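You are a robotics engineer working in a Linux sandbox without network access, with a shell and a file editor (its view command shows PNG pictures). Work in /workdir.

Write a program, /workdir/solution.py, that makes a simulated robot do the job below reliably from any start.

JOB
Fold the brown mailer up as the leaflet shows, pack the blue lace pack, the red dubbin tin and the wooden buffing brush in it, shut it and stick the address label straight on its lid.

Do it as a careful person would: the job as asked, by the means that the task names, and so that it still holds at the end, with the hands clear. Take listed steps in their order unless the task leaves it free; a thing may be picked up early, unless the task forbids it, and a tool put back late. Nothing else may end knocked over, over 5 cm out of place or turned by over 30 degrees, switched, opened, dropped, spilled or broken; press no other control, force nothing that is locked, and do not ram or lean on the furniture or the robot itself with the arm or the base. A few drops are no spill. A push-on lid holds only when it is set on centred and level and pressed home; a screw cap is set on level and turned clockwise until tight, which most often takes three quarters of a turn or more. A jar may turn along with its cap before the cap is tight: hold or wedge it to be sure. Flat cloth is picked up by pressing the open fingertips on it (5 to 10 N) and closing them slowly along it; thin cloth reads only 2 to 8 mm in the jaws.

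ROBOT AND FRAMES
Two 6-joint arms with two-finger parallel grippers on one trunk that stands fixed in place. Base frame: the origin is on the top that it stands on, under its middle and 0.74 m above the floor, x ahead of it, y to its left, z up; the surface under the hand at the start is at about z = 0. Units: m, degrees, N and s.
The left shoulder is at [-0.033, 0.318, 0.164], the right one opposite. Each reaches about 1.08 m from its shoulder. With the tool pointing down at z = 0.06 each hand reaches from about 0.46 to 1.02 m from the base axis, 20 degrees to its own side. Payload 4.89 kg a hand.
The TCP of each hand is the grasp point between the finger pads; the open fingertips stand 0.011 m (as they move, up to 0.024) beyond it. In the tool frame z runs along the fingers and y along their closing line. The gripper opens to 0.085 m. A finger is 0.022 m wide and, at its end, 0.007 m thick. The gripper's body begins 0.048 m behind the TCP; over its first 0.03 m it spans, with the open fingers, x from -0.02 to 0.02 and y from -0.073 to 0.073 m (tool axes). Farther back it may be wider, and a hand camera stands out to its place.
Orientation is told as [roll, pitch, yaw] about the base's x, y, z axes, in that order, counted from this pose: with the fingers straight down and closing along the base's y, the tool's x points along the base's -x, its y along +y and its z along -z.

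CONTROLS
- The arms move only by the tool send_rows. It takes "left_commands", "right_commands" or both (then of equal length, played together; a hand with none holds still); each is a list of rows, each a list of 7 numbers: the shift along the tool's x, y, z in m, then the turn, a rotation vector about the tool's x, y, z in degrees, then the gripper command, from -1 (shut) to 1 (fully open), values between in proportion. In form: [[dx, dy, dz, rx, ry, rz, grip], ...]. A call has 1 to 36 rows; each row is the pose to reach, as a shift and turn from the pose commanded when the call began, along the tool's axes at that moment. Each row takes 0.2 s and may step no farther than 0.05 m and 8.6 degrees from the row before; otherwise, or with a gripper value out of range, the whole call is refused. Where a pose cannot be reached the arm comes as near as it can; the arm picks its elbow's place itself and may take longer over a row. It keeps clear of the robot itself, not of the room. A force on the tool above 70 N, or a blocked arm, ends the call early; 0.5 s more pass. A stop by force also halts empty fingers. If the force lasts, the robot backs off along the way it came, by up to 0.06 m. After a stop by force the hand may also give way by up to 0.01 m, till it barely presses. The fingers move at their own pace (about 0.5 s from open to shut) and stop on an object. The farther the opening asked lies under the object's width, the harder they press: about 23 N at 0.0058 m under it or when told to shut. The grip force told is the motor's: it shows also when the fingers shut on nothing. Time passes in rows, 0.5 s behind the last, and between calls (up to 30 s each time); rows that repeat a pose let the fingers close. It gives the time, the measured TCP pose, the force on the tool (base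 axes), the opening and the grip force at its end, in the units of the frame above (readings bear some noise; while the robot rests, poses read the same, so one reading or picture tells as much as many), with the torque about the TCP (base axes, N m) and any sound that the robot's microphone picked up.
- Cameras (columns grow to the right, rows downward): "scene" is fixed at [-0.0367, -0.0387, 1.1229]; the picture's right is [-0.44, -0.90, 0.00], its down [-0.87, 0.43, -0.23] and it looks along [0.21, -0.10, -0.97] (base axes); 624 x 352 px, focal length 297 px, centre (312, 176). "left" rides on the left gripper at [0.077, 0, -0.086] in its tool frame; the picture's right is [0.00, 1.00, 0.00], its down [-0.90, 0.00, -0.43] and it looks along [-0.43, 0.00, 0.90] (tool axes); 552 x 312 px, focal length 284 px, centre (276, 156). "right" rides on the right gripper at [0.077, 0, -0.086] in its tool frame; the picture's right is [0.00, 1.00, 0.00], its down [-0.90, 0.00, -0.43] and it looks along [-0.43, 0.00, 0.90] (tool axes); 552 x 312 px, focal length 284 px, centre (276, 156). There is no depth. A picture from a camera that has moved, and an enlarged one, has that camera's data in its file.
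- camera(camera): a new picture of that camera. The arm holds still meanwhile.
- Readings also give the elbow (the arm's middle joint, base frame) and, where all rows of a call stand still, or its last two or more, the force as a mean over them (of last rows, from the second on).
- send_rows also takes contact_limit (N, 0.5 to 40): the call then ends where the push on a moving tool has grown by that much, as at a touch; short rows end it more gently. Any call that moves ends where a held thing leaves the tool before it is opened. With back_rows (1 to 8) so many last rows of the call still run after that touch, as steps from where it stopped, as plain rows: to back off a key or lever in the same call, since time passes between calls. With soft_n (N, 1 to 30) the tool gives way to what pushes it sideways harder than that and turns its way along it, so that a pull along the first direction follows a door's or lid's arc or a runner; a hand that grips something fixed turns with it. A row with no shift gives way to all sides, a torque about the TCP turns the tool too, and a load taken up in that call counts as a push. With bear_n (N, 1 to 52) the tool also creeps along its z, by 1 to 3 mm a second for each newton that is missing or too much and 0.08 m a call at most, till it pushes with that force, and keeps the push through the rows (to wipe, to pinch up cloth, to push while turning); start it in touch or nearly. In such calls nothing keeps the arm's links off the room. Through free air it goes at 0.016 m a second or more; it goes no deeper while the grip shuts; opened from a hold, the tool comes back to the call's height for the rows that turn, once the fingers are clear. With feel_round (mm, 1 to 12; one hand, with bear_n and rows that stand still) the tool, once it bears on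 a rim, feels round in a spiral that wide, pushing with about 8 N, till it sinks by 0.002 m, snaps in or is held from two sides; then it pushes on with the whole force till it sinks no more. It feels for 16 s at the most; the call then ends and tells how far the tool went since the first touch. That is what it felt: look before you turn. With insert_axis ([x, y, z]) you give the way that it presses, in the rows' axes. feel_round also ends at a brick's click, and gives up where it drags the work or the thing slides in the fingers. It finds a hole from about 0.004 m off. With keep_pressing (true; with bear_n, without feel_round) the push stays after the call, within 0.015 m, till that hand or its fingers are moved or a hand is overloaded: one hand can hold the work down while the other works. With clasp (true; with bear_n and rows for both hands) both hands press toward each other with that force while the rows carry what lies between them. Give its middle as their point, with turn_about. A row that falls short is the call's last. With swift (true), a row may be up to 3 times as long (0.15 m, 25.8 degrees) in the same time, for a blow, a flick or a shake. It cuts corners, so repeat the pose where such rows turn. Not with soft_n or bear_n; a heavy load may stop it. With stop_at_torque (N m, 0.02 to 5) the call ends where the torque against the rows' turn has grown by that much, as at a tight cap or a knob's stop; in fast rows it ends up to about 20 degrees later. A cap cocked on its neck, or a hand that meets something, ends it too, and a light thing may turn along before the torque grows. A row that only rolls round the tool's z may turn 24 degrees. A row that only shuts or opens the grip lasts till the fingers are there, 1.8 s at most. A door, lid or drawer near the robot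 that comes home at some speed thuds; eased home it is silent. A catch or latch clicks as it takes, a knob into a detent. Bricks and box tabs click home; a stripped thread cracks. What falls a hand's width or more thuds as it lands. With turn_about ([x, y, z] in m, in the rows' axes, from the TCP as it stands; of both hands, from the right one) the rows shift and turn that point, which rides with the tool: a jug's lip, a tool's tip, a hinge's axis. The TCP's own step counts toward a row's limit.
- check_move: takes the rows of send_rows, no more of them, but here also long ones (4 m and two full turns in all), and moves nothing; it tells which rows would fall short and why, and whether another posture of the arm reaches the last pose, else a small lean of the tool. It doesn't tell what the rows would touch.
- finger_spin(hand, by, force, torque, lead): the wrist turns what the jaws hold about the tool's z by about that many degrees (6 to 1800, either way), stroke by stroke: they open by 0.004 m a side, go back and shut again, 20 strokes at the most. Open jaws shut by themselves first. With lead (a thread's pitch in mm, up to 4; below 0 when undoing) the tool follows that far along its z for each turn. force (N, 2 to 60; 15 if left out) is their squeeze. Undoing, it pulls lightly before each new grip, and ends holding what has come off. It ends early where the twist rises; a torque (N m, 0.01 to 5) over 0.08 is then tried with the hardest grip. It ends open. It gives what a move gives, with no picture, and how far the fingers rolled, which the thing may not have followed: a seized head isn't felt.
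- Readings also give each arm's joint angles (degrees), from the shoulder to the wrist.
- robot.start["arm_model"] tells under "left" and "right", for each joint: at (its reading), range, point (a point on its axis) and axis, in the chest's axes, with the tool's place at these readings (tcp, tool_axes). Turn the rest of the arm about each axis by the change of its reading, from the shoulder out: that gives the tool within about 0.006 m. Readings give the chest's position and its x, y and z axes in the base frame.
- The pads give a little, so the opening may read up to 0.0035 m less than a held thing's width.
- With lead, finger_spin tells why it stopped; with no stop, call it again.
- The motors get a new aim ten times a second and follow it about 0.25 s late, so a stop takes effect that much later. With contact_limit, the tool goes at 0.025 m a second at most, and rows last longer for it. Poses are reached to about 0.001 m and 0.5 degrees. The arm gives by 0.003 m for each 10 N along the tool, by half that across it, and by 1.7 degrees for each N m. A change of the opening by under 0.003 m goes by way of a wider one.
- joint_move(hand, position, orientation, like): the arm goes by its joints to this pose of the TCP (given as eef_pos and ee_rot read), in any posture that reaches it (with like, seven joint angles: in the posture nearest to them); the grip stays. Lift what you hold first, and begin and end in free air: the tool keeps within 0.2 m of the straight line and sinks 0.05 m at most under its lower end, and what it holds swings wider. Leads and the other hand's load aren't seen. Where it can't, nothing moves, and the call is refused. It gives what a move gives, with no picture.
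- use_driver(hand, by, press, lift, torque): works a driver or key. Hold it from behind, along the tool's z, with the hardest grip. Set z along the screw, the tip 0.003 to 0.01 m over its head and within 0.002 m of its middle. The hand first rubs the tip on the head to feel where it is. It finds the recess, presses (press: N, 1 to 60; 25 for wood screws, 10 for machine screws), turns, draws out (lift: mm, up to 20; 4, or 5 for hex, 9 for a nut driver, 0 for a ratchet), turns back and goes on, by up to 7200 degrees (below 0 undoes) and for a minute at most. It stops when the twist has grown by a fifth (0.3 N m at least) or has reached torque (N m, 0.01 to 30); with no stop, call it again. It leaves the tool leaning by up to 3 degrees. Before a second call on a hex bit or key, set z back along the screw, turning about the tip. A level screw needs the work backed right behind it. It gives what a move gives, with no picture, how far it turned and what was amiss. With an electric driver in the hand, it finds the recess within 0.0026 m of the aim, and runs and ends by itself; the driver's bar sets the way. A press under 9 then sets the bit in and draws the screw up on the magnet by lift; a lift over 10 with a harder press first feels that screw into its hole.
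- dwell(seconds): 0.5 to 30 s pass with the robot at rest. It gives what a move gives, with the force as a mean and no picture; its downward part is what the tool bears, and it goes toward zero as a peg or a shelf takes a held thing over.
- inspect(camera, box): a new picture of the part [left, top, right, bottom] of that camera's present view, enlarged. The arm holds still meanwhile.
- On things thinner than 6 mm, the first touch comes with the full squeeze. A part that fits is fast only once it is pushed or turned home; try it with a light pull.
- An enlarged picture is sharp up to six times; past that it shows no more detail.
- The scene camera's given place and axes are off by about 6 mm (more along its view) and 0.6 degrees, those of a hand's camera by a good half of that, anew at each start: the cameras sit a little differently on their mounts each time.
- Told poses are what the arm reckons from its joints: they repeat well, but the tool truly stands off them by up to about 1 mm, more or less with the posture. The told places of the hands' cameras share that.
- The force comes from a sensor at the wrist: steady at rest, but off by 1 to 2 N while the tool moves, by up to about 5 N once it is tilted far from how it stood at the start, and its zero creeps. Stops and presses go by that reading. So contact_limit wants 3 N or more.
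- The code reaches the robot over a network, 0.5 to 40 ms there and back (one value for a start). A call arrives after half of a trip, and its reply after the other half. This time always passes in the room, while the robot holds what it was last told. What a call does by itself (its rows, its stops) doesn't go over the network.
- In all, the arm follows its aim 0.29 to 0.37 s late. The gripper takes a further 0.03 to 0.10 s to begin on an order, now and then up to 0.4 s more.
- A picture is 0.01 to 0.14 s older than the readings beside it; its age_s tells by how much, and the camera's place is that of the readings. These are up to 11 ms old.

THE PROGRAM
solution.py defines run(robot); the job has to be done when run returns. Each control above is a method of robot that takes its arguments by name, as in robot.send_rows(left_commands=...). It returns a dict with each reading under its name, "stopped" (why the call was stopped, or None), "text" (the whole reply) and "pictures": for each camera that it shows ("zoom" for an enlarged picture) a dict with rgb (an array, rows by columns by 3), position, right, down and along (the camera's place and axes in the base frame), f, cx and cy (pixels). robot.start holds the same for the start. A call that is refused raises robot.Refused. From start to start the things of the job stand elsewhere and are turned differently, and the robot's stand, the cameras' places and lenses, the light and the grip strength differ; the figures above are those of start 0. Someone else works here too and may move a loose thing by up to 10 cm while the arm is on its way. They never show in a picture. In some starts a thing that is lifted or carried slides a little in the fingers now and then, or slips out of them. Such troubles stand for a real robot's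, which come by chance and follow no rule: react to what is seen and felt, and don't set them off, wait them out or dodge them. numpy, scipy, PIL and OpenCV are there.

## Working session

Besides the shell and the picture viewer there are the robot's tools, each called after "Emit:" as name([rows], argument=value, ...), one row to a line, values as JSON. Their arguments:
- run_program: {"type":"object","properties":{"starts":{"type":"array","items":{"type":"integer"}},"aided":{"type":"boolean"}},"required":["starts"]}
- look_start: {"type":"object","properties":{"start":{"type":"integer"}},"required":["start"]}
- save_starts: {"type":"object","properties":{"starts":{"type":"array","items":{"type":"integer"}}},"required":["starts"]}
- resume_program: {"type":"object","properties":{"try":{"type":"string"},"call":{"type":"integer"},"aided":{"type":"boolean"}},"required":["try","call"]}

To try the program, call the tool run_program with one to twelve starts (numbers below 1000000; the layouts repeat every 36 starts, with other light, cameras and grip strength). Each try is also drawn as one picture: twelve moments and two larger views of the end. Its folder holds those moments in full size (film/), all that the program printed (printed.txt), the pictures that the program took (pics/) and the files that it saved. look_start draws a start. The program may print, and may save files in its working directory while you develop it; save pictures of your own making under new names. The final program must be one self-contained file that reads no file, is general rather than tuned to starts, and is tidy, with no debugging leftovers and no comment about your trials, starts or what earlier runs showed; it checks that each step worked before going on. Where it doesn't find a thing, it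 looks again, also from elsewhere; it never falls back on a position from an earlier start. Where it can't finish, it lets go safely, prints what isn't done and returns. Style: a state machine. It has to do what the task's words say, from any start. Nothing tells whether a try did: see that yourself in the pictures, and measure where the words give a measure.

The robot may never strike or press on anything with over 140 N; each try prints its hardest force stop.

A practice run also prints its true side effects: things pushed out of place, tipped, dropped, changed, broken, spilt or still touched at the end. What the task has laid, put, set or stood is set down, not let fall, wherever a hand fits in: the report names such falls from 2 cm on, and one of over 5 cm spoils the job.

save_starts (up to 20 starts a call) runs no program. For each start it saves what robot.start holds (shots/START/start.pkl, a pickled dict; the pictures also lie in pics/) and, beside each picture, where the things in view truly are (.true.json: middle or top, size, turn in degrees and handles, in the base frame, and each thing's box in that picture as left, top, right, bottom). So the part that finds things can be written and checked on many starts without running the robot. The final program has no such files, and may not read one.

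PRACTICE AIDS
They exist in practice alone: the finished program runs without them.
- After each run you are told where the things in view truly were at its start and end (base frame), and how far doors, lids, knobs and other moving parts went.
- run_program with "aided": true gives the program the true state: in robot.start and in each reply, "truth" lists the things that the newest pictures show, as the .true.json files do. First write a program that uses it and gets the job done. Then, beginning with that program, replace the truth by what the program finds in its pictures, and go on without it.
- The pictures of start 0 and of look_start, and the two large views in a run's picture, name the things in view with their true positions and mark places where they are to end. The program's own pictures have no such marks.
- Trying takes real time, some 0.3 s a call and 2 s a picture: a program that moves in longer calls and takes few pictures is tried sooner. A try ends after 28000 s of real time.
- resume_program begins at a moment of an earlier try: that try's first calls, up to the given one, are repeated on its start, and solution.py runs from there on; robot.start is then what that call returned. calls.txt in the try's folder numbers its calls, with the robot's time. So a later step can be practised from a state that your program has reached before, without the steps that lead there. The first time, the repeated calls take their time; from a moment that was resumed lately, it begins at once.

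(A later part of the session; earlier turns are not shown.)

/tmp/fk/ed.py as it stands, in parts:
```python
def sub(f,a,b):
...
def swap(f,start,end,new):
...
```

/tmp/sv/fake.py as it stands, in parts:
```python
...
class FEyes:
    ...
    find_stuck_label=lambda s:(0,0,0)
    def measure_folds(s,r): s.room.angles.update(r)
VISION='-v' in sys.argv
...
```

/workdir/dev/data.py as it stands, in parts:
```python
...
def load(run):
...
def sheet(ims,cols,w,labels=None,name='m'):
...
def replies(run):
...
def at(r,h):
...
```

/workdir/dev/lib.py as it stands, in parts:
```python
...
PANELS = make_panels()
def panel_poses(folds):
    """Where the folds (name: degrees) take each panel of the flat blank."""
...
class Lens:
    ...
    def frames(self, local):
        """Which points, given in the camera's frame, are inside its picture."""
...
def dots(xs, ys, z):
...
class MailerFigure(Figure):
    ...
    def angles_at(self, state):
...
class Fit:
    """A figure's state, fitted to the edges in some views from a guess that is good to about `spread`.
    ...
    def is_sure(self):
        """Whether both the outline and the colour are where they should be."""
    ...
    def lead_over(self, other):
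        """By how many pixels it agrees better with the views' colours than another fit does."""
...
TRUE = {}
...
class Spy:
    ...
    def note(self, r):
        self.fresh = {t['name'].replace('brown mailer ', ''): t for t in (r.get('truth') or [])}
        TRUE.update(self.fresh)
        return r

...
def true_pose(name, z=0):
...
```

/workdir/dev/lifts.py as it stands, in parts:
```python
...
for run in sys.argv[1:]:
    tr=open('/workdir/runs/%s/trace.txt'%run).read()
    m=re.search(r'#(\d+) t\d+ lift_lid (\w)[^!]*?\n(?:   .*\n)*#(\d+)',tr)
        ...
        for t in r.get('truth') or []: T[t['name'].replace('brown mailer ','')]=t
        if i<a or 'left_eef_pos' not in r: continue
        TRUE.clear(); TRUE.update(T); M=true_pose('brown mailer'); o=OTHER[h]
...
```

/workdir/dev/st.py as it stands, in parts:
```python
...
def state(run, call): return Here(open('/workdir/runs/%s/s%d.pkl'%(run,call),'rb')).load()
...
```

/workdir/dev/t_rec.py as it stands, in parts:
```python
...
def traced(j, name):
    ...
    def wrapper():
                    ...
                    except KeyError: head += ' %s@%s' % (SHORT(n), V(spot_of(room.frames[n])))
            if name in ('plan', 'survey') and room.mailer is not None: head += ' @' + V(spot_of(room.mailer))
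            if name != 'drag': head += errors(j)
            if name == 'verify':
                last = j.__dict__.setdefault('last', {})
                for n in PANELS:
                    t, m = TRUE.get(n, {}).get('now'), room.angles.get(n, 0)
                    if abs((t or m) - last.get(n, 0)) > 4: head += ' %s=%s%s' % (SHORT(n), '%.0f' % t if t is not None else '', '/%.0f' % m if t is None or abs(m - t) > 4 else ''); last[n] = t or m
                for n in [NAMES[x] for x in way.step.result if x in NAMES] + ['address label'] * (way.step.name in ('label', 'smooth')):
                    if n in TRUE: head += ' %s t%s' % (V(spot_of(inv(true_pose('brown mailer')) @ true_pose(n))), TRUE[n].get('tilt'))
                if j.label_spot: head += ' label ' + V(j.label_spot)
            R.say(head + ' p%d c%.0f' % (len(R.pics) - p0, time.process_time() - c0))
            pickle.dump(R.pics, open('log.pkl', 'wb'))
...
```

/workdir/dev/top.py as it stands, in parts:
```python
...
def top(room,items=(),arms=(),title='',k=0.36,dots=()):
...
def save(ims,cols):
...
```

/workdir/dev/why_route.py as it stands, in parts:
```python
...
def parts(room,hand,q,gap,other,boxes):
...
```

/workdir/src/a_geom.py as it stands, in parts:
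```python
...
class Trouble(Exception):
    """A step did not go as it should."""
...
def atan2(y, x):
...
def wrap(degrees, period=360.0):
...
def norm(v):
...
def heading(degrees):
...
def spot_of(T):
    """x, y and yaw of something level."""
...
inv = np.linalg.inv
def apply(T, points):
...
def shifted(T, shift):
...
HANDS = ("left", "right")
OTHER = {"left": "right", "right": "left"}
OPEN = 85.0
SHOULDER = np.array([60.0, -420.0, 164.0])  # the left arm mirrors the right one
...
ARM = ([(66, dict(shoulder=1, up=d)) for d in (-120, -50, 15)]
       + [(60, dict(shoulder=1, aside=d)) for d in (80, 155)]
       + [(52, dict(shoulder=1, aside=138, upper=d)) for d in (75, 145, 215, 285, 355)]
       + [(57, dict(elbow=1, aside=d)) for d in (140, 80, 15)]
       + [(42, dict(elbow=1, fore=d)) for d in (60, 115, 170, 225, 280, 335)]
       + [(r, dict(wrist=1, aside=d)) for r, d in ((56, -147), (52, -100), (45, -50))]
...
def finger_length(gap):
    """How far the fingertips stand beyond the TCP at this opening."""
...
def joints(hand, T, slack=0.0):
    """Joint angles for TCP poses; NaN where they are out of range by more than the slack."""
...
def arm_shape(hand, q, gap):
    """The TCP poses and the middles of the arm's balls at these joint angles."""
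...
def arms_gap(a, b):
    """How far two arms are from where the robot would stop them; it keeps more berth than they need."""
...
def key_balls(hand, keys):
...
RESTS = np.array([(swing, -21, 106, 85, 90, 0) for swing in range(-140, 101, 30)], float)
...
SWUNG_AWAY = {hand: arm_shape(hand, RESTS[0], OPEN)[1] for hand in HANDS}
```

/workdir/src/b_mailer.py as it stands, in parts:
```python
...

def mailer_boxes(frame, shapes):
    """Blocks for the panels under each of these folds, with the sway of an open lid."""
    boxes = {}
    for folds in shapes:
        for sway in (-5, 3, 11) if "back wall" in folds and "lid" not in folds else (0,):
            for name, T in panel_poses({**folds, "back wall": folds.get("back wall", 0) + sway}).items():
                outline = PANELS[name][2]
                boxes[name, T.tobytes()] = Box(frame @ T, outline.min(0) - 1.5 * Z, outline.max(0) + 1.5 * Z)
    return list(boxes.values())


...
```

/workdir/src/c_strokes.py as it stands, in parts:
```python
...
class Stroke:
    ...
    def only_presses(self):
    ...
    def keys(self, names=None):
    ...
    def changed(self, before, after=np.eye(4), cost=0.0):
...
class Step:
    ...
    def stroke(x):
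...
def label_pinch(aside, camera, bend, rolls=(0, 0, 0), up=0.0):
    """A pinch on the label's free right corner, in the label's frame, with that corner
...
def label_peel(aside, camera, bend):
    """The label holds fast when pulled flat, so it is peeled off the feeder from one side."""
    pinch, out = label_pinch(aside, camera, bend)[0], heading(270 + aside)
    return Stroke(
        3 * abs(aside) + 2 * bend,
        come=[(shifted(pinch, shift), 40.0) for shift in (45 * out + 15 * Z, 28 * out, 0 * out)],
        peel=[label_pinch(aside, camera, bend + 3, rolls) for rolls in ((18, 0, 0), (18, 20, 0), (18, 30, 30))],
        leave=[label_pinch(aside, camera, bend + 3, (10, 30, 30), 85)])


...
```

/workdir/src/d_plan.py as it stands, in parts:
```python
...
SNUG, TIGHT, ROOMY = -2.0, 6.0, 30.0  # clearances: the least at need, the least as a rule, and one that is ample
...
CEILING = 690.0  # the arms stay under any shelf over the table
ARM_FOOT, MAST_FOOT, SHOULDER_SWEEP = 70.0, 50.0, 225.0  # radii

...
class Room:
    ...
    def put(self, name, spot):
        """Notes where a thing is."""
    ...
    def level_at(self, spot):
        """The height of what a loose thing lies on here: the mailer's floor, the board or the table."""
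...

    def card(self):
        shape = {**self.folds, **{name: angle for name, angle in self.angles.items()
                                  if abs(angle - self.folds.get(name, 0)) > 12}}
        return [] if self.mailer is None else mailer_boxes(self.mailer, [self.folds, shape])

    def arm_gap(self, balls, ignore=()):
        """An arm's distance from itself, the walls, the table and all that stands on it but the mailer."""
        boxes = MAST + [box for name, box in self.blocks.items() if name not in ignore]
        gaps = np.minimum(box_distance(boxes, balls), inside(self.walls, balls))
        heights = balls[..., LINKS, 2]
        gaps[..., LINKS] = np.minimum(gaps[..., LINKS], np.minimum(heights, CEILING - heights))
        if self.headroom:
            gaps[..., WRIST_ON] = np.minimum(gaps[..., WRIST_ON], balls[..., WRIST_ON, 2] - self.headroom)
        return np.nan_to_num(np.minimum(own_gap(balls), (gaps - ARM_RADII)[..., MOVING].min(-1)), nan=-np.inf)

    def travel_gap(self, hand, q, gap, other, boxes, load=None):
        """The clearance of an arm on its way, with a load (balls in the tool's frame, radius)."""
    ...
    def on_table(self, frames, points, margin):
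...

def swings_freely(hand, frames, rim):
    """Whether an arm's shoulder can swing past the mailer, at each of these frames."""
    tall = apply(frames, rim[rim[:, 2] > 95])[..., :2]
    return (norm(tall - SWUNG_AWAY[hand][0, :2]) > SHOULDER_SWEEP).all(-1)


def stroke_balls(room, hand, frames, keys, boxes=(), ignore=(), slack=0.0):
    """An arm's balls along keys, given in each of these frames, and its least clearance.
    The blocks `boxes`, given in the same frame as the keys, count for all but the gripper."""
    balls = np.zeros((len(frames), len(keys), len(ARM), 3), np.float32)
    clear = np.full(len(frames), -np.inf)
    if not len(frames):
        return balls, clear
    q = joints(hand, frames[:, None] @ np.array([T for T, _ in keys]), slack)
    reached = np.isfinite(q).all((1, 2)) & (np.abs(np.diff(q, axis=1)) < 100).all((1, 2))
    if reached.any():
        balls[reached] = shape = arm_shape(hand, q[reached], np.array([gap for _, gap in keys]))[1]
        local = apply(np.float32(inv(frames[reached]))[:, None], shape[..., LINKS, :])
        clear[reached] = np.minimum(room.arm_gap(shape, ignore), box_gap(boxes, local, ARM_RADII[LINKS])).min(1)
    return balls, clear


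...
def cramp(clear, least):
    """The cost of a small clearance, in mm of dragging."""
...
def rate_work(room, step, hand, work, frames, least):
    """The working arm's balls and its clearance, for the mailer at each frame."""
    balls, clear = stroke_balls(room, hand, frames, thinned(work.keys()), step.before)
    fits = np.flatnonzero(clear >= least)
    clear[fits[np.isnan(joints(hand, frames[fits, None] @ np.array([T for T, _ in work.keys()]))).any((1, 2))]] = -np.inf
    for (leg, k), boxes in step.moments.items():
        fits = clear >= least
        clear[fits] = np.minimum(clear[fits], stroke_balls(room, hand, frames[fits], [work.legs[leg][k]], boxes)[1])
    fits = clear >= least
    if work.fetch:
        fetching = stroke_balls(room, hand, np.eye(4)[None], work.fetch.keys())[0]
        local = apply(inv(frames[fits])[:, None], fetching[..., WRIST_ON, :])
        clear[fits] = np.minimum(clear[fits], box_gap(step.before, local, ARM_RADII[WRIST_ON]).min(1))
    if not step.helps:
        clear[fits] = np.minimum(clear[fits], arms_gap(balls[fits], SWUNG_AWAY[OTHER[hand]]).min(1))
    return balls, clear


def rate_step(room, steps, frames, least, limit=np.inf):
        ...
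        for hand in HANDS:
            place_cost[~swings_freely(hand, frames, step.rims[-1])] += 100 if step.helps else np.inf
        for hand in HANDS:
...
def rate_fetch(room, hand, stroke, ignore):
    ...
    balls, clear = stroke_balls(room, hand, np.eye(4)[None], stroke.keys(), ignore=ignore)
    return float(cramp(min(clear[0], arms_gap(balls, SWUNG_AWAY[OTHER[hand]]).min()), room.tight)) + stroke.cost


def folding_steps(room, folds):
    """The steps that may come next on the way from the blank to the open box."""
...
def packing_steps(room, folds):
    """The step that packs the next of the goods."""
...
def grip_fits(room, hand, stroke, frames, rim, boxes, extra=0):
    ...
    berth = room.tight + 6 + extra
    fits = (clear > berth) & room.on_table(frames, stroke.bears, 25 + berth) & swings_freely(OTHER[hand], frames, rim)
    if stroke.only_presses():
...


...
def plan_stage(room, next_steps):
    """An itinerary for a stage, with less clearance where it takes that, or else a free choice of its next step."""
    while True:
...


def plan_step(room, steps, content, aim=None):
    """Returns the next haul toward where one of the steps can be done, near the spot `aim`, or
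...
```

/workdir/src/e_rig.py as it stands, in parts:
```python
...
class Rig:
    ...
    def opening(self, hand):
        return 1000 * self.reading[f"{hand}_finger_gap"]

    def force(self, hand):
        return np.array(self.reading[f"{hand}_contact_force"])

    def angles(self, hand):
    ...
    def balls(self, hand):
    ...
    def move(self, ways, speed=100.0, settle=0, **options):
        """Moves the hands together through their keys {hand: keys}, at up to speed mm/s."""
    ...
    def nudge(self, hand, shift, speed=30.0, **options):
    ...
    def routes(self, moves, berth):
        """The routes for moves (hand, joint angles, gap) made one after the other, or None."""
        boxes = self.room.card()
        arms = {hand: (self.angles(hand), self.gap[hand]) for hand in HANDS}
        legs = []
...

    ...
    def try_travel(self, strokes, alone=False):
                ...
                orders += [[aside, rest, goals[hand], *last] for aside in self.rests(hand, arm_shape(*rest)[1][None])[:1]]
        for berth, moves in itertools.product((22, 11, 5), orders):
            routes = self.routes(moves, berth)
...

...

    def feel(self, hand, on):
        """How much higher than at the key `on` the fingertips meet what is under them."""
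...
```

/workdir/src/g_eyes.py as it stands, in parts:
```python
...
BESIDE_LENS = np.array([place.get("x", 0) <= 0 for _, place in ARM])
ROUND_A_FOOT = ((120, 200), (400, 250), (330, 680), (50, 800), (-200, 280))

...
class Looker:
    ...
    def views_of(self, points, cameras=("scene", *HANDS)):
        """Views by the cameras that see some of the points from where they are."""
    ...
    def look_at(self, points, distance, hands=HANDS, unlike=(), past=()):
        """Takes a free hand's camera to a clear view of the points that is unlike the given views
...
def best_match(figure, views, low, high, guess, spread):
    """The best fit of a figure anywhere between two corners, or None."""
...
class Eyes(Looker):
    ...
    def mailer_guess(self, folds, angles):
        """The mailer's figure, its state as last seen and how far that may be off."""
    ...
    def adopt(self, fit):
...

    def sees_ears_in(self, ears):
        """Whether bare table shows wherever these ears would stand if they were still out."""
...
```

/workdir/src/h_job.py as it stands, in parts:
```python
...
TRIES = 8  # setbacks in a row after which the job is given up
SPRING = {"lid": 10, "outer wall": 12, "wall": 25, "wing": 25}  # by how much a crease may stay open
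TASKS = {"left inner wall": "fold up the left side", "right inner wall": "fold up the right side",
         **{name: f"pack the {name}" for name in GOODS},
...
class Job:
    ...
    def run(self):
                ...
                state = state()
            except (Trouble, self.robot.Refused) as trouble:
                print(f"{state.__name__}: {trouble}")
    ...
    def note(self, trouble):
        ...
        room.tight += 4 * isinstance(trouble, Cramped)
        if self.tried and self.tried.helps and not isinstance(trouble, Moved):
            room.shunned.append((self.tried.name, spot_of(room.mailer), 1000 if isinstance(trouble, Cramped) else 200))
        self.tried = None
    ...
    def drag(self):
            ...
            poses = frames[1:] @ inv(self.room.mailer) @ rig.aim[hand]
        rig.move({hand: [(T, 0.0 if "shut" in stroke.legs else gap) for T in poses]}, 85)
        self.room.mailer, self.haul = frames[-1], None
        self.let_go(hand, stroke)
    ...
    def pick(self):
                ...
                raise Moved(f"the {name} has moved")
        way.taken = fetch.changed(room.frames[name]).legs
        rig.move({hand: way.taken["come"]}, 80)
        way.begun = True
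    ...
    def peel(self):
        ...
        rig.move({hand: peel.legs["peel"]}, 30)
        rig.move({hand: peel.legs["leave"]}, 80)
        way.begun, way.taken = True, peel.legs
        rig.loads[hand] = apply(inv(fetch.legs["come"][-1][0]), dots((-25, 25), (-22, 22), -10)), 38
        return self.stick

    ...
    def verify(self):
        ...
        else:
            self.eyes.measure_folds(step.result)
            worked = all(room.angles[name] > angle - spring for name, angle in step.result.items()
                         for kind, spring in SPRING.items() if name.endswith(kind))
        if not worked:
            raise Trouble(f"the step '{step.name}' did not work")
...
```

View /workdir/pics/m.png

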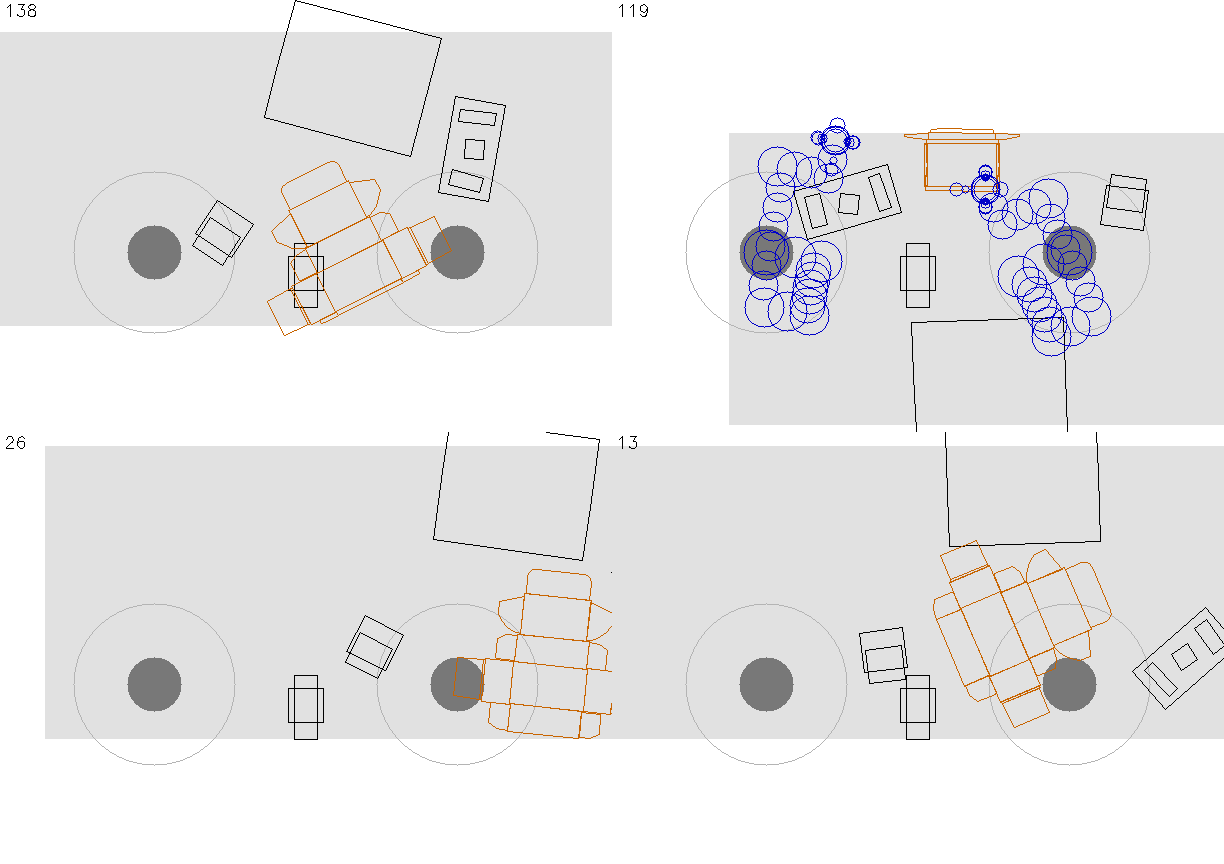

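```bash
cd /workdir/dev; python why_route.py 25 4; python - <<'E'
from st import *
from why_route import parts
from top import top,save
S=state('083_start119',250); room=S['room']; room.tight=6
haul,way=plan_step(room,packing_steps(room,room.folds),900)
h=way.hand; print(haul,h)
for T,g in [(S['aim'][h],60)]+way.work.fetch.keys()[:1]:
    q=joints(h,T); print(q.round(),T[:3,3].round(),{k:int(v) for k,v in parts(room,h,q,g,SWUNG_AWAY['left'],room.card()).items() if v<60})
print(room.walls)
ims=[top(room,[(spot_of(room.mailer),room.folds,(200,100,0))],[(arm_shape(h,q,60)[1],(0,0,200)),(SWUNG_AWAY['left'],(0,150,0))],title='119')]
B=key_balls(h,way.work.fetch.keys()+[(room.mailer@T,g) for T,g in way.work.keys()])
print(room.travel_gap('left',RESTS[:,None],60,B,room.card()).min(1).round())
for n in (25,4):
    room,aim,gap,last,loads=pickle.load(open('/tmp/fail%s.pkl'%n,'rb'))
    (h,keys),=last[0].items(); print(room.travel_gap(OTHER[h],RESTS[:,None],60,key_balls(h,keys),room.card()).min(1).round())
    ims.append(top(room,[(spot_of(room.mailer),room.folds,(200,100,0))],[(arm_shape(x,joints(x,aim[x],12),60)[1],(0,150,0)) for x in HANDS]+[(key_balls(h,keys)[0],(0,0,200))],title=str(n)))
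save(ims[:2],2)
E
```

```text
25 left other [ 50.  29.  87. 116.  90. -42.] [381. 172. 119.]
   [-50. -21. 106.  85.  90. 114.] [380. 593. 353.] {'mail': 6, 'ceil': 33}
   [ 34.   8. 117. 125.  90. -54.] [386.  42. 119.] {'arms': -82, 'mail': 31}
4 left other [ 50.  26.  92. 118.  90. -38.] [366. 152. 119.]
   [-50. -21. 106.  85.  90. 112.] [380. 593. 353.] {'mail': 9, 'ceil': 33}
   [ 37.   8. 117. 125.  90. -55.] [361.  22. 119.] {'arms': -75, 'mail': 31}
None right
[ 26. -26. 144. 118.  90. 116.] [ 233. -187.  119.] {'mail': 32}
[  66.   38.   74.  104.   99. -129.] [178. 284. 108.] {'arms': 44}
[[ -445. -1335.]
 [ 1000.   550.]]
[-249. -297. -245. -117.  -54.  -24.  -35.  -63. -103.]
[33. 33. 33. 33. 33. 33. 33. 15. 33.]
[33. 33. 33. 33. 33. 33. 33. 15. 33.]
```

```bash
cd /workdir/dev; grep -n "SWUNG_AWAY\|swings_freely\|RESTS" ../src/*.py | cut -c1-170; cat > /tmp/e2.py <<'E'
from ed import *
swap('src/a_geom.py','RESTS = ',None,'''RESTS = np.array([(swing, *bend, 90, 0) for swing in range(-140, 101, 20) for bend in ((-21, 106, 85), (-5, 94, 89))], float)
FAR_OFF = np.full((len(ARM), 3), 3000, np.float32)
FEET = {"left": SHOULDER[:2] * (1, -1), "right": SHOULDER[:2]}
''')
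sub('src/d_plan.py','70.0, 50.0, 225.0','70.0, 50.0, 222.0')
swap('src/d_plan.py','''

def swings_freely''','def stroke_balls','''
    def swings_freely(self, hand, frames, rim):
        """Whether an arm's shoulder can swing past the mailer, at each of these frames."""
        tall = apply(frames, rim[rim[:, 2] > 95])[..., :2]
        return (norm(tall - FEET[hand]) > SHOULDER_SWEEP + self.tight).all(-1)

    @functools.cached_property
    def rests(self):
        """Each arm's balls in those of its resting postures for which there is room."""
        shapes = {hand: arm_shape(hand, RESTS, OPEN)[1] for hand in HANDS}
        fits = {hand: self.arm_gap(shapes[hand]) > TIGHT for hand in HANDS}
        return {hand: shapes[hand][fits[hand]][:1 if fits[hand][:10].all() else None] for hand in HANDS}

    def leeway(self, hand, balls):
        """For each row of an arm's shapes: its clearance from the other arm, where that rests best."""
        clear = np.full(len(balls), -np.inf)
        for rest in self.rests[OTHER[hand]]:
            rows = clear < ROOMY
            clear[rows] = np.maximum(clear[rows], arms_gap(balls[rows], rest).min(1))
        return clear


''')
sub('src/d_plan.py','arms_gap(balls[fits], SWUNG_AWAY[OTHER[hand]]).min(1)','room.leeway(hand, balls[fits])')
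sub('src/d_plan.py','''    return float(cramp(min(clear[0], arms_gap(balls, SWUNG_AWAY[OTHER[hand]]).min()), room.tight)) + stroke.cost''','''    return cramp(np.minimum(clear, room.leeway(hand, balls)), room.tight)[0] + stroke.cost''')
sub('src/d_plan.py','~swings_freely(','~room.swings_freely(')
sub('src/d_plan.py','''    fits = (clear > berth) & room.on_table(frames, stroke.bears, 25 + berth) & swings_freely(OTHER[hand], frames, rim)''','''    fits = (clear > berth) & room.on_table(frames, stroke.bears, 25 + berth) & room.swings_freely(OTHER[hand], frames, rim)''')
sub('src/d_plan.py','SWUNG_AWAY[hand][0, :2]','FEET[hand]')
swap('src/d_plan.py','    def card(self):','    def arm_gap','''    def card(self, as_seen=False):
        """The mailer's blocks: with room for its lid's sway, or else just as it was seen."""
        if self.mailer is None:
            return []
        if as_seen:
            return mailer_boxes(self.mailer, [{**self.folds, **self.angles}], (0,))
        strays = {name: angle for name, angle in self.angles.items() if abs(angle - self.folds.get(name, 0)) > 12}
        return mailer_boxes(self.mailer, [self.folds, {**self.folds, **strays}])

''')
sub('src/b_mailer.py','def mailer_boxes(frame, shapes):','def mailer_boxes(frame, shapes, sways=(-5, 3, 11)):')
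sub('src/b_mailer.py','for sway in (-5, 3, 11) if','for sway in sways if')
sub('src/e_rig.py','''        boxes = self.room.card()
        arms = {hand''','''        boxes = self.room.card(as_seen=berth < 5)
        arms = {hand''')
sub('src/e_rig.py','(22, 11, 5)','(22, 11, 5, 2)')
sub('src/h_job.py','''        if self.tried and self.tried.helps and not isinstance(trouble, Moved):
            room.shunned.append((self.tried.name, spot_of(room.mailer), 1000 if isinstance(trouble, Cramped) else 200))''','''        if self.tried and not isinstance(trouble, Moved):
            cost = 1000 if isinstance(trouble, Cramped) else 200 * bool(self.tried.helps)
            room.shunned.append((self.tried.name, spot_of(room.mailer), cost))''')
sub('src/h_job.py','except (Trouble, self.robot.Refused) as trouble:','except (Trouble, self.robot.Refused, ValueError, LookupError) as trouble:')
E
PYTHONPATH=. python /tmp/e2.py; ./build.sh; grep -n -B3 -A22 -m1 'peel' /tmp/t127; grep -B2 -A3 "70 N\|force" /tmp/t127 | head -12
```

```text
../src/a_geom.py:239:RESTS = np.array([(swing, -21, 106, 85, 90, 0) for swing in range(-140, 101, 30)], float)
../src/a_geom.py:241:SWUNG_AWAY = {hand: arm_shape(hand, RESTS[0], OPEN)[1] for hand in HANDS}
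../src/d_plan.py:111:def swings_freely(hand, frames, rim):
../src/d_plan.py:114:    return (norm(tall - SWUNG_AWAY[hand][0, :2]) > SHOULDER_SWEEP).all(-1)
../src/d_plan.py:169:        clear[fits] = np.minimum(clear[fits], arms_gap(balls[fits], SWUNG_AWAY[OTHER[hand]]).min(1))
../src/d_plan.py:182:            place_cost[~swings_freely(hand, frames, step.rims[-1])] += 100 if step.helps else np.inf
../src/d_plan.py:222:    return float(cramp(min(clear[0], arms_gap(balls, SWUNG_AWAY[OTHER[hand]]).min()), room.tight)) + stroke.cost
../src/d_plan.py:291:    fits = (clear > berth) & room.on_table(frames, stroke.bears, 25 + berth) & swings_freely(OTHER[hand], frames, rim)
../src/d_plan.py:293:        fits &= norm(apply(frames, stroke.bears[0])[:, :2] - SWUNG_AWAY[hand][0, :2]) > 430
../src/d_plan.py:294:    fits[fits] = arms_gap(balls[fits], SWUNG_AWAY[OTHER[hand]]).min(1) > berth
../src/e_rig.py:152:        postures = np.vstack([now, RESTS + now * (0, 0, 0, 0, 0, 1)])
48-   #461 stop: stopped in row 3 (right hand): the held thing left the tool; the commanded pose is now the
49-#438 t836 shut l p4 c1
50-#462 t876 verify l=91 tf=89 p3 c0
51:#465 t876 peel l p4 c0
52-#477 t893 stick l p3 c0
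53-#490 t920 verify !!Trouble: the step 'label' did not work [] 197,-201,82 t0 p2 c1
54-#496 t925 drag l@ to 327,66,-151 p2 c0
55-#506 t944 peel l p4 c0
56-#519 t975 stick l p3 c0
57-#532 t1001 verify !!Trouble: the step 'label' did not work [] 197,-183,82 t0 p2 c1
58-#538 t1006 drag l@ to 346,74,-151 p2 c0
59-#545 t1025 plan @348,74,-151 ERR(-22,2,-0)old p3 c1
60-#548 t1025 peel l ERR(-22,2,-0)old p3 c0
61-#559 t1045 stick l ERR(-22,2,-1)old p3 c0
62-#572 t1073 verify !!Trouble: the step 'label' did not work [] ERR(-22,2,-1)old 182,-175,80 t0 p2 c1
63-#576 t1078 plan @347,74,-152 ERR(-22,2,-1)old p2 c11
64-#578 t1078 drag l@ to 338,91,-152 p2 c0
65-#585 t1100 plan @337,91,-151 ERR(-21,-18,-0)old p3 c1
66-#588 t1100 peel l !!Moved: the feeder has moved [] ERR(-21,-18,-0)old p3 c0
67-#592 t1102 plan @338,91,-151 ERR(-22,-18,-0)old p0 c12
68-#592 t1102 drag l@ to 356,101,-151 p2 c0
69-#598 t1123 plan @357,102,-151 ERR(-44,-18,-0)old p3 c1
70-#601 t1123 peel l ERR(-44,-18,-0)old p4 c1
71-#613 t1144 stick l ERR(-43,-17,-0)old p3 c0
72-#626 t1171 verify ERR(-44,-18,0)old -29,-16,1 t2 label 14,4,1 p3 c1
73-#630 t1173 plan @357,102,-151 ERR(-44,-18,0)old p0 c0
#85 t204 lift_lid r ERR(1,12,-7) p4 c0
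#108 t245 verify bw=40 p4 c1
   #122 stop: stopped in row 8 (right hand): the force on the tool passed its limit at 70 N (the reading
#115 t247 drag r_ to 316,-125,88 !!Trouble: the arm stopped: stopped in row 8 (right hand): the force on the tool passed its limit at 70 N (the readings a [move/send/go_on] p1 c1
#127 t272 drag r> to 290,-154,76 p2 c0
   #151 stop: stopped in row 3 (left hand): the held thing left the tool; the commanded pose is now the 
#139 t311 back_wall r ERR(3,1,-0) p2 c0
```

```bash
cd /workdir/dev; cat > peels.py <<'E'
import sys,re
from st import *
from data import replies,at
V=lambda v:','.join('%.0f'%x for x in v)
for run in sys.argv[1:]:
  tr=open('/workdir/runs/%s/trace.txt'%run).read(); R=replies(run)
  for m in re.finditer(r'#(\d+) t\d+ peel (\w)[^!\n]*\n(?:   .*\n)*#(\d+)',tr):
    a,h,b=int(m[1]),{'l':'left','r':'right'}[m[2]],int(m[3]); T={}; L0=None; out=''
    for i,r in enumerate(R[:b+1]):
        for t in r.get('truth') or []: T[t['name'].replace('brown mailer ','')]=t
        if i<b-3 or 'left_eef_pos' not in r: continue
        TRUE.clear(); TRUE.update(T); L=true_pose('address label')
        if L0 is None: L0=L
        P=inv(L0)@at(r,h); g=1000*r[h+'_finger_gap']
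        if i==b-3: out+='dir %.0f bend %.0f'%(wrap(atan2(-P[1,2],-P[0,2])-270),atan2(-P[2,2],P[1,2]))
        else: out+=' | %s g%.1f F%s L%s'%(V(apply(P,(0,0,finger_length(g)))),g,V(L0[:3,:3].T@r[h+'_contact_force']),V(spot_of(inv(L0)@L)))
    print(run[9:],a,h[0],out)
E
python peels.py $(cd ../runs; ls -d 083_* 081_* | grep -v 126)
```

```text
1 393 r dir -0 bend 12 | -39,-31,78 g0.4 F2,-1,3 L-0,-0,0 | -27,-31,119 g0.4 F2,-1,-1 L7,-0,-1 | -29,-30,201 g0.4 F2,-1,-1 L5,-7,-5
22 452 l dir 1 bend 35 | -37,-30,85 g0.4 F0,0,2 L-1,0,-0 | -24,-29,125 g0.4 F1,-1,-0 L6,1,2 | -27,-29,207 g0.4 F1,-1,-0 L5,-10,-5
3 409 l dir 0 bend 35 | 41,-31,87 g0.4 F4,-8,11 L-0,3,1 | 26,-26,124 g0.4 F-0,3,1 L-8,9,-1 | 28,-25,207 g0.4 F-0,3,1 L-5,-6,6
4 451 l dir 0 bend 35 | 38,-27,85 g0.4 F-0,-3,1 L-1,3,-0 | 24,-27,125 g0.4 F-1,-1,1 L-9,4,-2 | 27,-27,207 g0.4 F-0,-1,1 L-5,-10,5
8 477 r dir 0 bend 12 | 38,-30,79 g0.5 F3,2,3 L0,0,-0 | 26,-29,119 g0.5 F3,2,2 L-7,-0,1 | 28,-29,201 g0.5 F3,2,1 L-6,-5,5
9 366 r dir -1 bend 12 | -38,-29,78 g0.4 F-3,-1,-2 L0,1,0 | -26,-29,118 g0.4 F-2,-1,-5 L7,0,-1 | -27,-29,200 g0.4 F-2,-1,-6 L6,-7,-5
108 487 l dir 35 bend 35 | 40,-34,89 g0.7 F-1,-10,11 L-1,5,-0 | 26,-31,126 g0.4 F-1,-1,0 L-5,11,-4 | 28,-31,209 g0.4 F-1,-1,0 L-4,-5,3
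110 457 r dir 0 bend 12 | 39,-31,79 g0.4 F-1,-2,2 L-0,0,-0 | 28,-31,119 g0.4 F-1,-2,-2 L-7,-1,1 | 28,-31,201 g0.4 F-1,-2,-2 L-6,-6,5
113 446 r dir -0 bend 12 | 39,-30,79 g0.3 F3,-3,3 L-0,0,-0 | 28,-30,119 g0.3 F3,-2,2 L-7,-1,-0 | 29,-31,201 g0.3 F3,-2,1 L-5,-6,5
115 411 r dir 1 bend 12 | 38,-31,78 g0.5 F1,2,0 L0,0,-0 | 27,-30,119 g0.5 F1,1,-2 L-7,-0,1 | 28,-30,202 g0.5 F-0,2,-2 L-6,-7,5
127 465 l dir -46 bend 56 | -40,-24,90 g0.0 F0,1,-1 L0,0,0 | -24,-24,129 g0.0 F-0,1,-0 L0,0,0 | -28,-24,212 g0.0 F0,1,-0 L0,0,0
127 506 l dir -45 bend 55 | -39,-24,90 g0.0 F1,1,-0 L0,0,0 | -25,-24,129 g0.0 F-0,1,0 L0,0,0 | -27,-24,212 g0.0 F0,1,-0 L0,0,0
127 548 l dir -46 bend 56 | -37,-25,90 g0.0 F1,1,0 L5,16,-2 | -22,-24,129 g0.0 F0,1,0 L5,16,-2 | -25,-25,212 g0.0 F0,1,-0 L5,16,-2
127 601 l dir -35 bend 35 | -38,-29,86 g0.5 F0,-0,-0 L-0,2,0 | -24,-29,126 g0.5 F0,1,0 L7,3,2 | -27,-29,209 g0.5 F1,2,0 L5,-11,-6
129 424 l dir -0 bend 35 | 38,-27,84 g0.4 F-1,-1,-0 L0,0,0 | 25,-26,125 g0.4 F-1,-0,-1 L-7,1,-2 | 27,-26,207 g0.4 F-1,0,-1 L-6,-9,6
143 423 l dir -0 bend 12 | -38,-31,79 g0.5 F2,-0,0 L0,0,0 | -27,-31,119 g0.5 F0,0,-4 L7,-0,-1 | -28,-31,201 g0.5 F1,1,-4 L5,-7,-5
```

```bash
cd /workdir; cd dev; python calls.py 083_start127 117 123 | cut -c1-170; grep -h -B1 -A3 "slipped\|70 N" ../runs/083_start108/trace.txt | cut -c1-170; grep -h "shut' did" ../runs/083_start110/trace.txt | cut -c1-200
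```

```text
#117 t260 M(296,-205,88) l(252,258,341 g85 F-1,-0,0) r(220,-0,48 g0 F0,-0,-0) fw=86 bw=40 l=4 rfe=-13 lfe=-13  
#119 t261 M(296,-205,88) l(252,258,341 g85 F-0,-0,-0) r(221,-1,11 g0 F-0,-0,0)  
#120 t262 M(296,-205,88) l(252,258,341 g85 F-0,-0,0) r(222,-2,2 g0 F-3,2,12)  
#121 t264 M(296,-205,88) l(252,258,341 g85 F-1,0,0) r(222,-2,2 g0 F-3,2,14)  
#122 t266 M(310,-154,88) l(201,270,341 g85 F-0,0,-0) r(243,-5,2 g0 F-2,-1,1) bw=36 row 8 (right hand): the force on the tool passed  
#123 t267 M(310,-154,88) l(200,270,341 g85 F-0,0,-0) r(243,-5,3 g16 F-0,-0,1)  
   #367 stop: stopped in row 9 (right hand): the held thing left the tool; the commanded pose is now the
#366 t703 stow r !!Trouble: what the hand held has slipped out [deliver/arrive/travel/try_travel/follow] p0 c0
#367 t705 recover p0 c0
#367 t705 verify !!Trouble: the step 'pack' did not work [] 814,-160,-3 t0 p3 c0
#371 t707 recover p0 c0
#371 t707 plan @442,326,-72 p2 c3
   #381 stop: stopped in row 1 (right hand): the force on the tool passed its limit at 70 N (the reading
#373 t707 pick r !!Trouble: the arm stopped: stopped in row 1 (right hand): the force on the tool passed its limit at 70 N (the readings a [fingers/move/send/go_on] p4 c0
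#381 t716 recover p0 c0
#383 t718 verify !!Trouble: the step 'pack' did not work [] 815,-160,-3 t0 p2 c0
#385 t718 recover p0 c0
#408 t721 verify !!Trouble: the step 'shut' did not work [] l=90/80 tf=90 p3 c0
```

```bash
cd /workdir/dev; python - <<'E'
from data import *
L=load('083_start108')
S=[e for e in L if 376<=e['call']<=385 and e['cam']=='right'][-2:]
L2=load('083_start110'); S+=[e for e in L2 if 409<=e['call']<=411 and e['cam']!='scene']
sheet([e['pic']['rgb'] for e in S],4,390,['%d %s'%(e['call'],e['cam']) for e in S])
R=replies('083_start108')
for k in (364,365,366,367,379,380,381,382,383):
    r=R[k]
    if 'right_eef_pos' in r: print(k,r['right_eef_pos'],r['right_finger_gap'],r['right_contact_force'],r.get('heard'))
E
```

```text
364 [0.4601, -0.4945, 0.0391] 0.0605 [0.0, 0.7, 0.3] None
365 [0.4601, -0.4946, 0.0393] 0.034 [-0.4, 0.8, 0.7] None
366 [0.4602, -0.4947, 0.0938] 0.034 [-0.1, 1.1, -0.6] None
367 [0.6152, -0.4736, 0.3251] 0.0 [-0.2, -1.0, -0.2] None
380 [0.5418, -0.5019, 0.0294] 0.0605 [-0.1, 0.5, 1.2] None
381 [0.5429, -0.5028, 0.0339] 0.034 [0.1, 0.4, -0.2] None
382 [0.5428, -0.5028, 0.0339] 0.05 [0.0, 0.7, 0.1] None
383 [0.5446, -0.5082, 0.0668] 0.05 [-0.2, 0.8, -0.7] None
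```

View /workdir/pics/m.png

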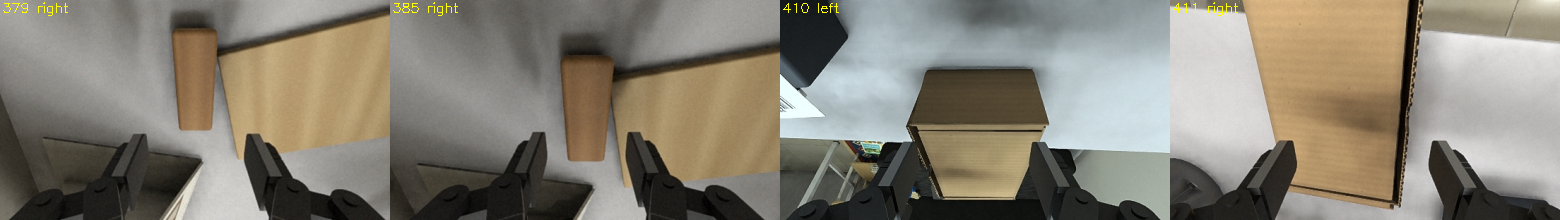

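```bash
cd /workdir/dev; ls ../runs/083_start108 | grep -v "^s[0-9]"; cat > /tmp/e3.py <<'E'
from ed import *
swap('src/g_eyes.py','    def measure_folds','    def sees_ears_in','''    def sees_folded(self, result):
        """Finds how far the creases have gone toward a step's result, and tells whether that is far enough."""
        def reached(fit):
            return all(fit.figure.angles_at(fit.state)[name] > angle - spring for name, angle in result.items()
                       for kind, spring in SPRING.items() if name.endswith(kind))

        room, fits = self.room, []
        guesses = [self.mailer_guess({**room.folds, **result}, {**room.angles, **result})]
        for share in (0.5, 0):
            partly = {name: share * angle + (1 - share) * room.angles.get(name, 0) for name, angle in result.items()}
            guesses.append(self.mailer_guess(room.folds, {**room.angles, **partly}))
        telling = np.vstack([apply(room.mailer @ panel_poses(figure.angles)[name], PANELS[name][2])
                             for figure, _, _ in guesses for name in result])
        views, looked = self.views_of(apply(room.mailer, guesses[0][0].marks)), []
        for attempt in range(3):
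            if attempt:
                looked += self.look_at(telling, 360, unlike=looked)
            seen = looked if len(looked) > 1 else views + looked
            fits = [Fit(figure, seen, guess, spread) for figure, guess, spread in guesses if seen]
            if looked and not any(fit.is_sure() for fit in fits):
                fits = [best_match(figure, seen, guess[:2] - 150, guess[:2] + 150, guess, spread) or fit
                        for fit, (figure, guess, spread) in zip(fits, guesses)]
            leads = [250] + [fit.lead_over(fits[0]) for fit in fits[1:]]
            if fits and fits[0].is_sure() and reached(fits[0]) and leads[1] < 250 and leads[2] < -250:
                break
        if not fits:
            raise Trouble("no camera gets a view of the mailer")
        self.adopt(fits[np.argmax(leads)])
        return reached(fits[np.argmax(leads)])

''')
sub('src/g_eyes.py','''ROUND_A_FOOT =''','''SPRING = {"lid": 10, "outer wall": 12, "wall": 25, "wing": 25}  # by how much a crease may stay open
ROUND_A_FOOT =''')
sub('src/h_job.py','''SPRING = {"lid": 10, "outer wall": 12, "wall": 25, "wing": 25}  # by how much a crease may stay open
''','''PAPER = 0.15  # the least that the fingers' gap reads with the label between them
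''')
sub('src/h_job.py','''            self.eyes.measure_folds(step.result)
            worked = all(room.angles[name] > angle - spring for name, angle in step.result.items()
                         for kind, spring in SPRING.items() if name.endswith(kind))
''','''            worked = self.eyes.sees_folded(step.result)
''')
sub('dev/fake.py',"def measure_folds(s,r): s.room.angles.update(r)","def sees_folded(s,r): s.room.angles.update(r); return True")
sub('src/c_strokes.py','''    pinch, out = label_pinch(aside, camera, bend)[0], heading(270 + aside)
''','''    pinch, out = label_pinch(aside, camera, bend)[0], heading(270 + aside)
    under = shifted(pinch, (0, (bend - 12) / 7, -0.4 * max(bend - 25, 0)))
''')
sub('src/c_strokes.py','''        come=[(shifted(pinch, shift), 40.0) for shift in (45 * out + 15 * Z, 28 * out, 0 * out)],''','''        come=[(T, 40.0) for T in (shifted(under, 45 * out + 15 * Z), shifted(under, 28 * out), under, pinch)],''')
sub('src/c_strokes.py','3 * abs(aside) + 2 * bend,','3 * abs(aside) + bend ** 2 / 12,')
sub('src/h_job.py','''        rig.move({hand: peel.legs["leave"]}, 80)
''','''        rig.move({hand: peel.legs["leave"]}, 80)
        if rig.opening(hand) < PAPER:
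            raise Trouble("the fingers did not get the label")
''')
sub('src/h_job.py','''        rig.move({hand: [(T, 0.0 if "shut" in stroke.legs else gap) for T in poses]}, 85)
''','''        keys = [(T, 0.0 if "shut" in stroke.legs else gap) for T in poses]
        if stroke.only_presses():
            rig.slide(hand, keys, 14)
        else:
            rig.move({hand: keys}, 85)
''')
sub('src/e_rig.py','''    def feel(self''','''    def slide(self, hand, keys, force):
        """Moves pressed fingertips along with a steady force, and lifts them off."""
        self.move({hand: keys}, 70, bear_n=force)
        self.nudge(hand, 12 * Z, settle=2)
        self.aim[hand] = self.at(hand)

    def feel(self''')
sub('src/h_job.py','''        way.taken = fetch.changed(room.frames[name]).legs
''','''        fingertips = apply(room.frames[name] @ fetch.legs["come"][-1][0], dots((-12, 12), (-width / 2 - 22, width / 2 + 22), 20))
        ledge = max(room.level_at(tip) for tip in fingertips) - room.frames[name][2, 3]
        way.taken = fetch.changed(shifted(room.frames[name], max(ledge - 3, 0) * Z)).legs
''')
E
PYTHONPATH=. python /tmp/e3.py; ./build.sh; python - <<'E'
from data import *
import glob
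# closed-empty gap readings
for run in ['083_start%d'%n for n in (108,110,113,115,127,129,143)]:
    R=replies(run); g=np.array([1000*r[h+'_finger_gap'] for r in R if 'left_finger_gap' in r for h in ('left','right')]); g=g[g<1.5]
    print(run,dict(zip(*[x.tolist() for x in np.unique(g.round(1),return_counts=True)])))
E
```

```text
calls.txt
film
film.png
log.pkl
pics
printed.txt
replies.pkl
solution.py
trace.txt
083_start108 {0.0: 161, 0.4: 3, 0.7: 1, 1.3: 5}
083_start110 {0.0: 118, 0.4: 8}
083_start113 {0.0: 117, 0.3: 9}
083_start115 {0.0: 109, 0.5: 8}
083_start127 {0.0: 167, 0.5: 10}
083_start129 {0.0: 132, 0.4: 9}
083_start143 {0.0: 124, 0.5: 9}
```

```bash
cd /workdir/dev; python calls.py 083_start138 76 128 | grep -v "g60 F.*g60\|g50 F.*g60 F\|g85 F.*g60\|g60 F.*g85" | cut -c1-170; python - <<'E'
from st import *
from top import top,save
from data import load
S=state('083_start138',114); room=S['room']; 
L=load('083_start138'); e=[e for e in L if e['call']>=129][:3]
room.put('mailer',(-45,331,33))
haul,way=plan_step(room,folding_steps(room,room.folds),900,S['job']['itinerary'][0][1])
fr=haul[2]; print(spot_of(fr).round().tolist(), room.tight)
ims=[top(room,[(spot_of(f),room.folds,c) for f,c in zip(fr[[0,-1]],((200,100,0),(0,0,200)))]+[((18,381,-20),room.folds,(0,160,0))])]
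ims+=[cv2.resize(x['pic']['rgb'],(612,432)) for x in e if x['cam']=='right']
save(ims,2)
E
```

```text
#77 t210 M(-7,-148,-64) l(-118,324,328 g0 F1,-0,-1) r(5,-136,97 g50 F0,1,-0) fw=87 rfe=-13 lfe=-13  
#78 t214 M(-7,-148,-64) l(-118,324,328 g0 F1,0,-1) r(-64,-68,99 g60 F1,0,-0)  
#81 t216 M(-7,-148,-64) l(-118,324,328 g0 F1,0,-1) r(-65,-58,53 g60 F0,1,0)  
#82 t217 M(-5,-147,-64) l(-118,322,328 g0 F1,0,-1) r(-64,-60,48 g3 F0,0,0) fw=90  
#83 t222 M(34,-127,33) l(290,82,328 g0 F1,-2,-1) r(-66,-59,48 g3 F0,0,1)  
#84 t223 M(34,-127,33) l(290,82,328 g0 F1,-2,-0) r(-66,-59,53 g60 F0,-0,0) fw=87  
#85 t224 M(34,-127,33) l(290,82,328 g0 F1,-1,-1) r(-66,-68,100 g60 F0,-1,-1)  
#89 t231 M(34,-127,33) l(290,82,328 g0 F0,-2,-1) r(48,-65,102 g60 F0,-0,-0)  
#90 t232 M(34,-127,33) l(290,82,328 g0 F0,-1,-1) r(66,-68,99 g60 F-0,-1,-0)  
#93 t234 M(34,-127,33) l(290,82,328 g0 F0,-2,-0) r(66,-60,54 g60 F0,-1,-0)  
#94 t236 M(34,-127,33) l(290,82,328 g0 F1,-2,-0) r(66,-59,48 g3 F1,-0,0) fw=90  
#95 t241 M(-24,-187,129) l(61,-380,328 g0 F-1,-1,0) r(66,-58,48 g3 F-1,0,-0)  
#96 t243 M(-24,-187,129) l(61,-380,328 g0 F-1,-1,-0) r(66,-58,54 g60 F-1,0,-0) fw=87  
#97 t244 M(-24,-187,129) l(61,-380,328 g0 F-1,-1,-1) r(66,-67,100 g60 F-1,-1,-0)  
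#100 t248 M(-24,-187,129) l(61,-380,328 g0 F-1,-2,-0) r(-10,36,270 g85 F0,-1,-1)  
#102 t252 M(-24,-187,129) l(62,-380,328 g0 F-1,-2,-1) r(127,34,342 g85 F-0,-0,-0)  
#107 t259 M(-25,-188,129) l(-65,-59,48 g3 F-1,-1,-0) r(127,33,342 g85 F-1,-0,-0) fw=90  
#108 t267 M(70,11,132) l(-65,-59,48 g3 F-1,0,-0) r(45,230,342 g85 F-1,-0,-0)  
#109 t275 M(-80,291,36) l(-65,-59,48 g3 F-1,-1,-1) r(-277,-294,342 g85 F1,-0,0) rfe=94  
#110 t276 M(-43,330,32) l(-66,-59,48 g3 F-3,-4,-0) r(-307,-326,342 g85 F0,-0,0) rfe=172  
#116 t282 M(-59,307,22) l(-2,106,272 g85 F-1,-2,-1) r(-223,-359,342 g85 F1,-0,-0)  
#118 t318 M(-61,306,22) l(364,-120,314 g85 F1,-1,-1) r(-220,-359,342 g85 F0,-0,0) rfe=110  
#119 t322 M(-61,306,22) l(300,393,342 g85 F1,-1,-0) r(-220,-359,342 g85 F1,-0,-0)  
#125 t333 M(-66,309,22) l(304,389,342 g85 F1,-1,-1) r(-62,-60,48 g3 F0,-1,-0) fw=90 rfe=111  
#126 t336 M(8,391,-23) l(-96,385,342 g85 F1,-0,-0) r(-63,-59,48 g6 F16,-16,3) rfe=172  Traceback (most recent call last):
  File "<stdin>", line 4, in <module>
  File "/workdir/dev/st.py", line 5, in state
    def state(run, call): return Here(open('/workdir/runs/%s/s%d.pkl'%(run,call),'rb')).load()
                                      ~~~~^^^^^^^^^^^^^^^^^^^^^^^^^^^^^^^^^^^^^^^^^^^^
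FileNotFoundError: [Errno 2] No such file or directory: '/workdir/runs/083_start138/s114.pkl'
```

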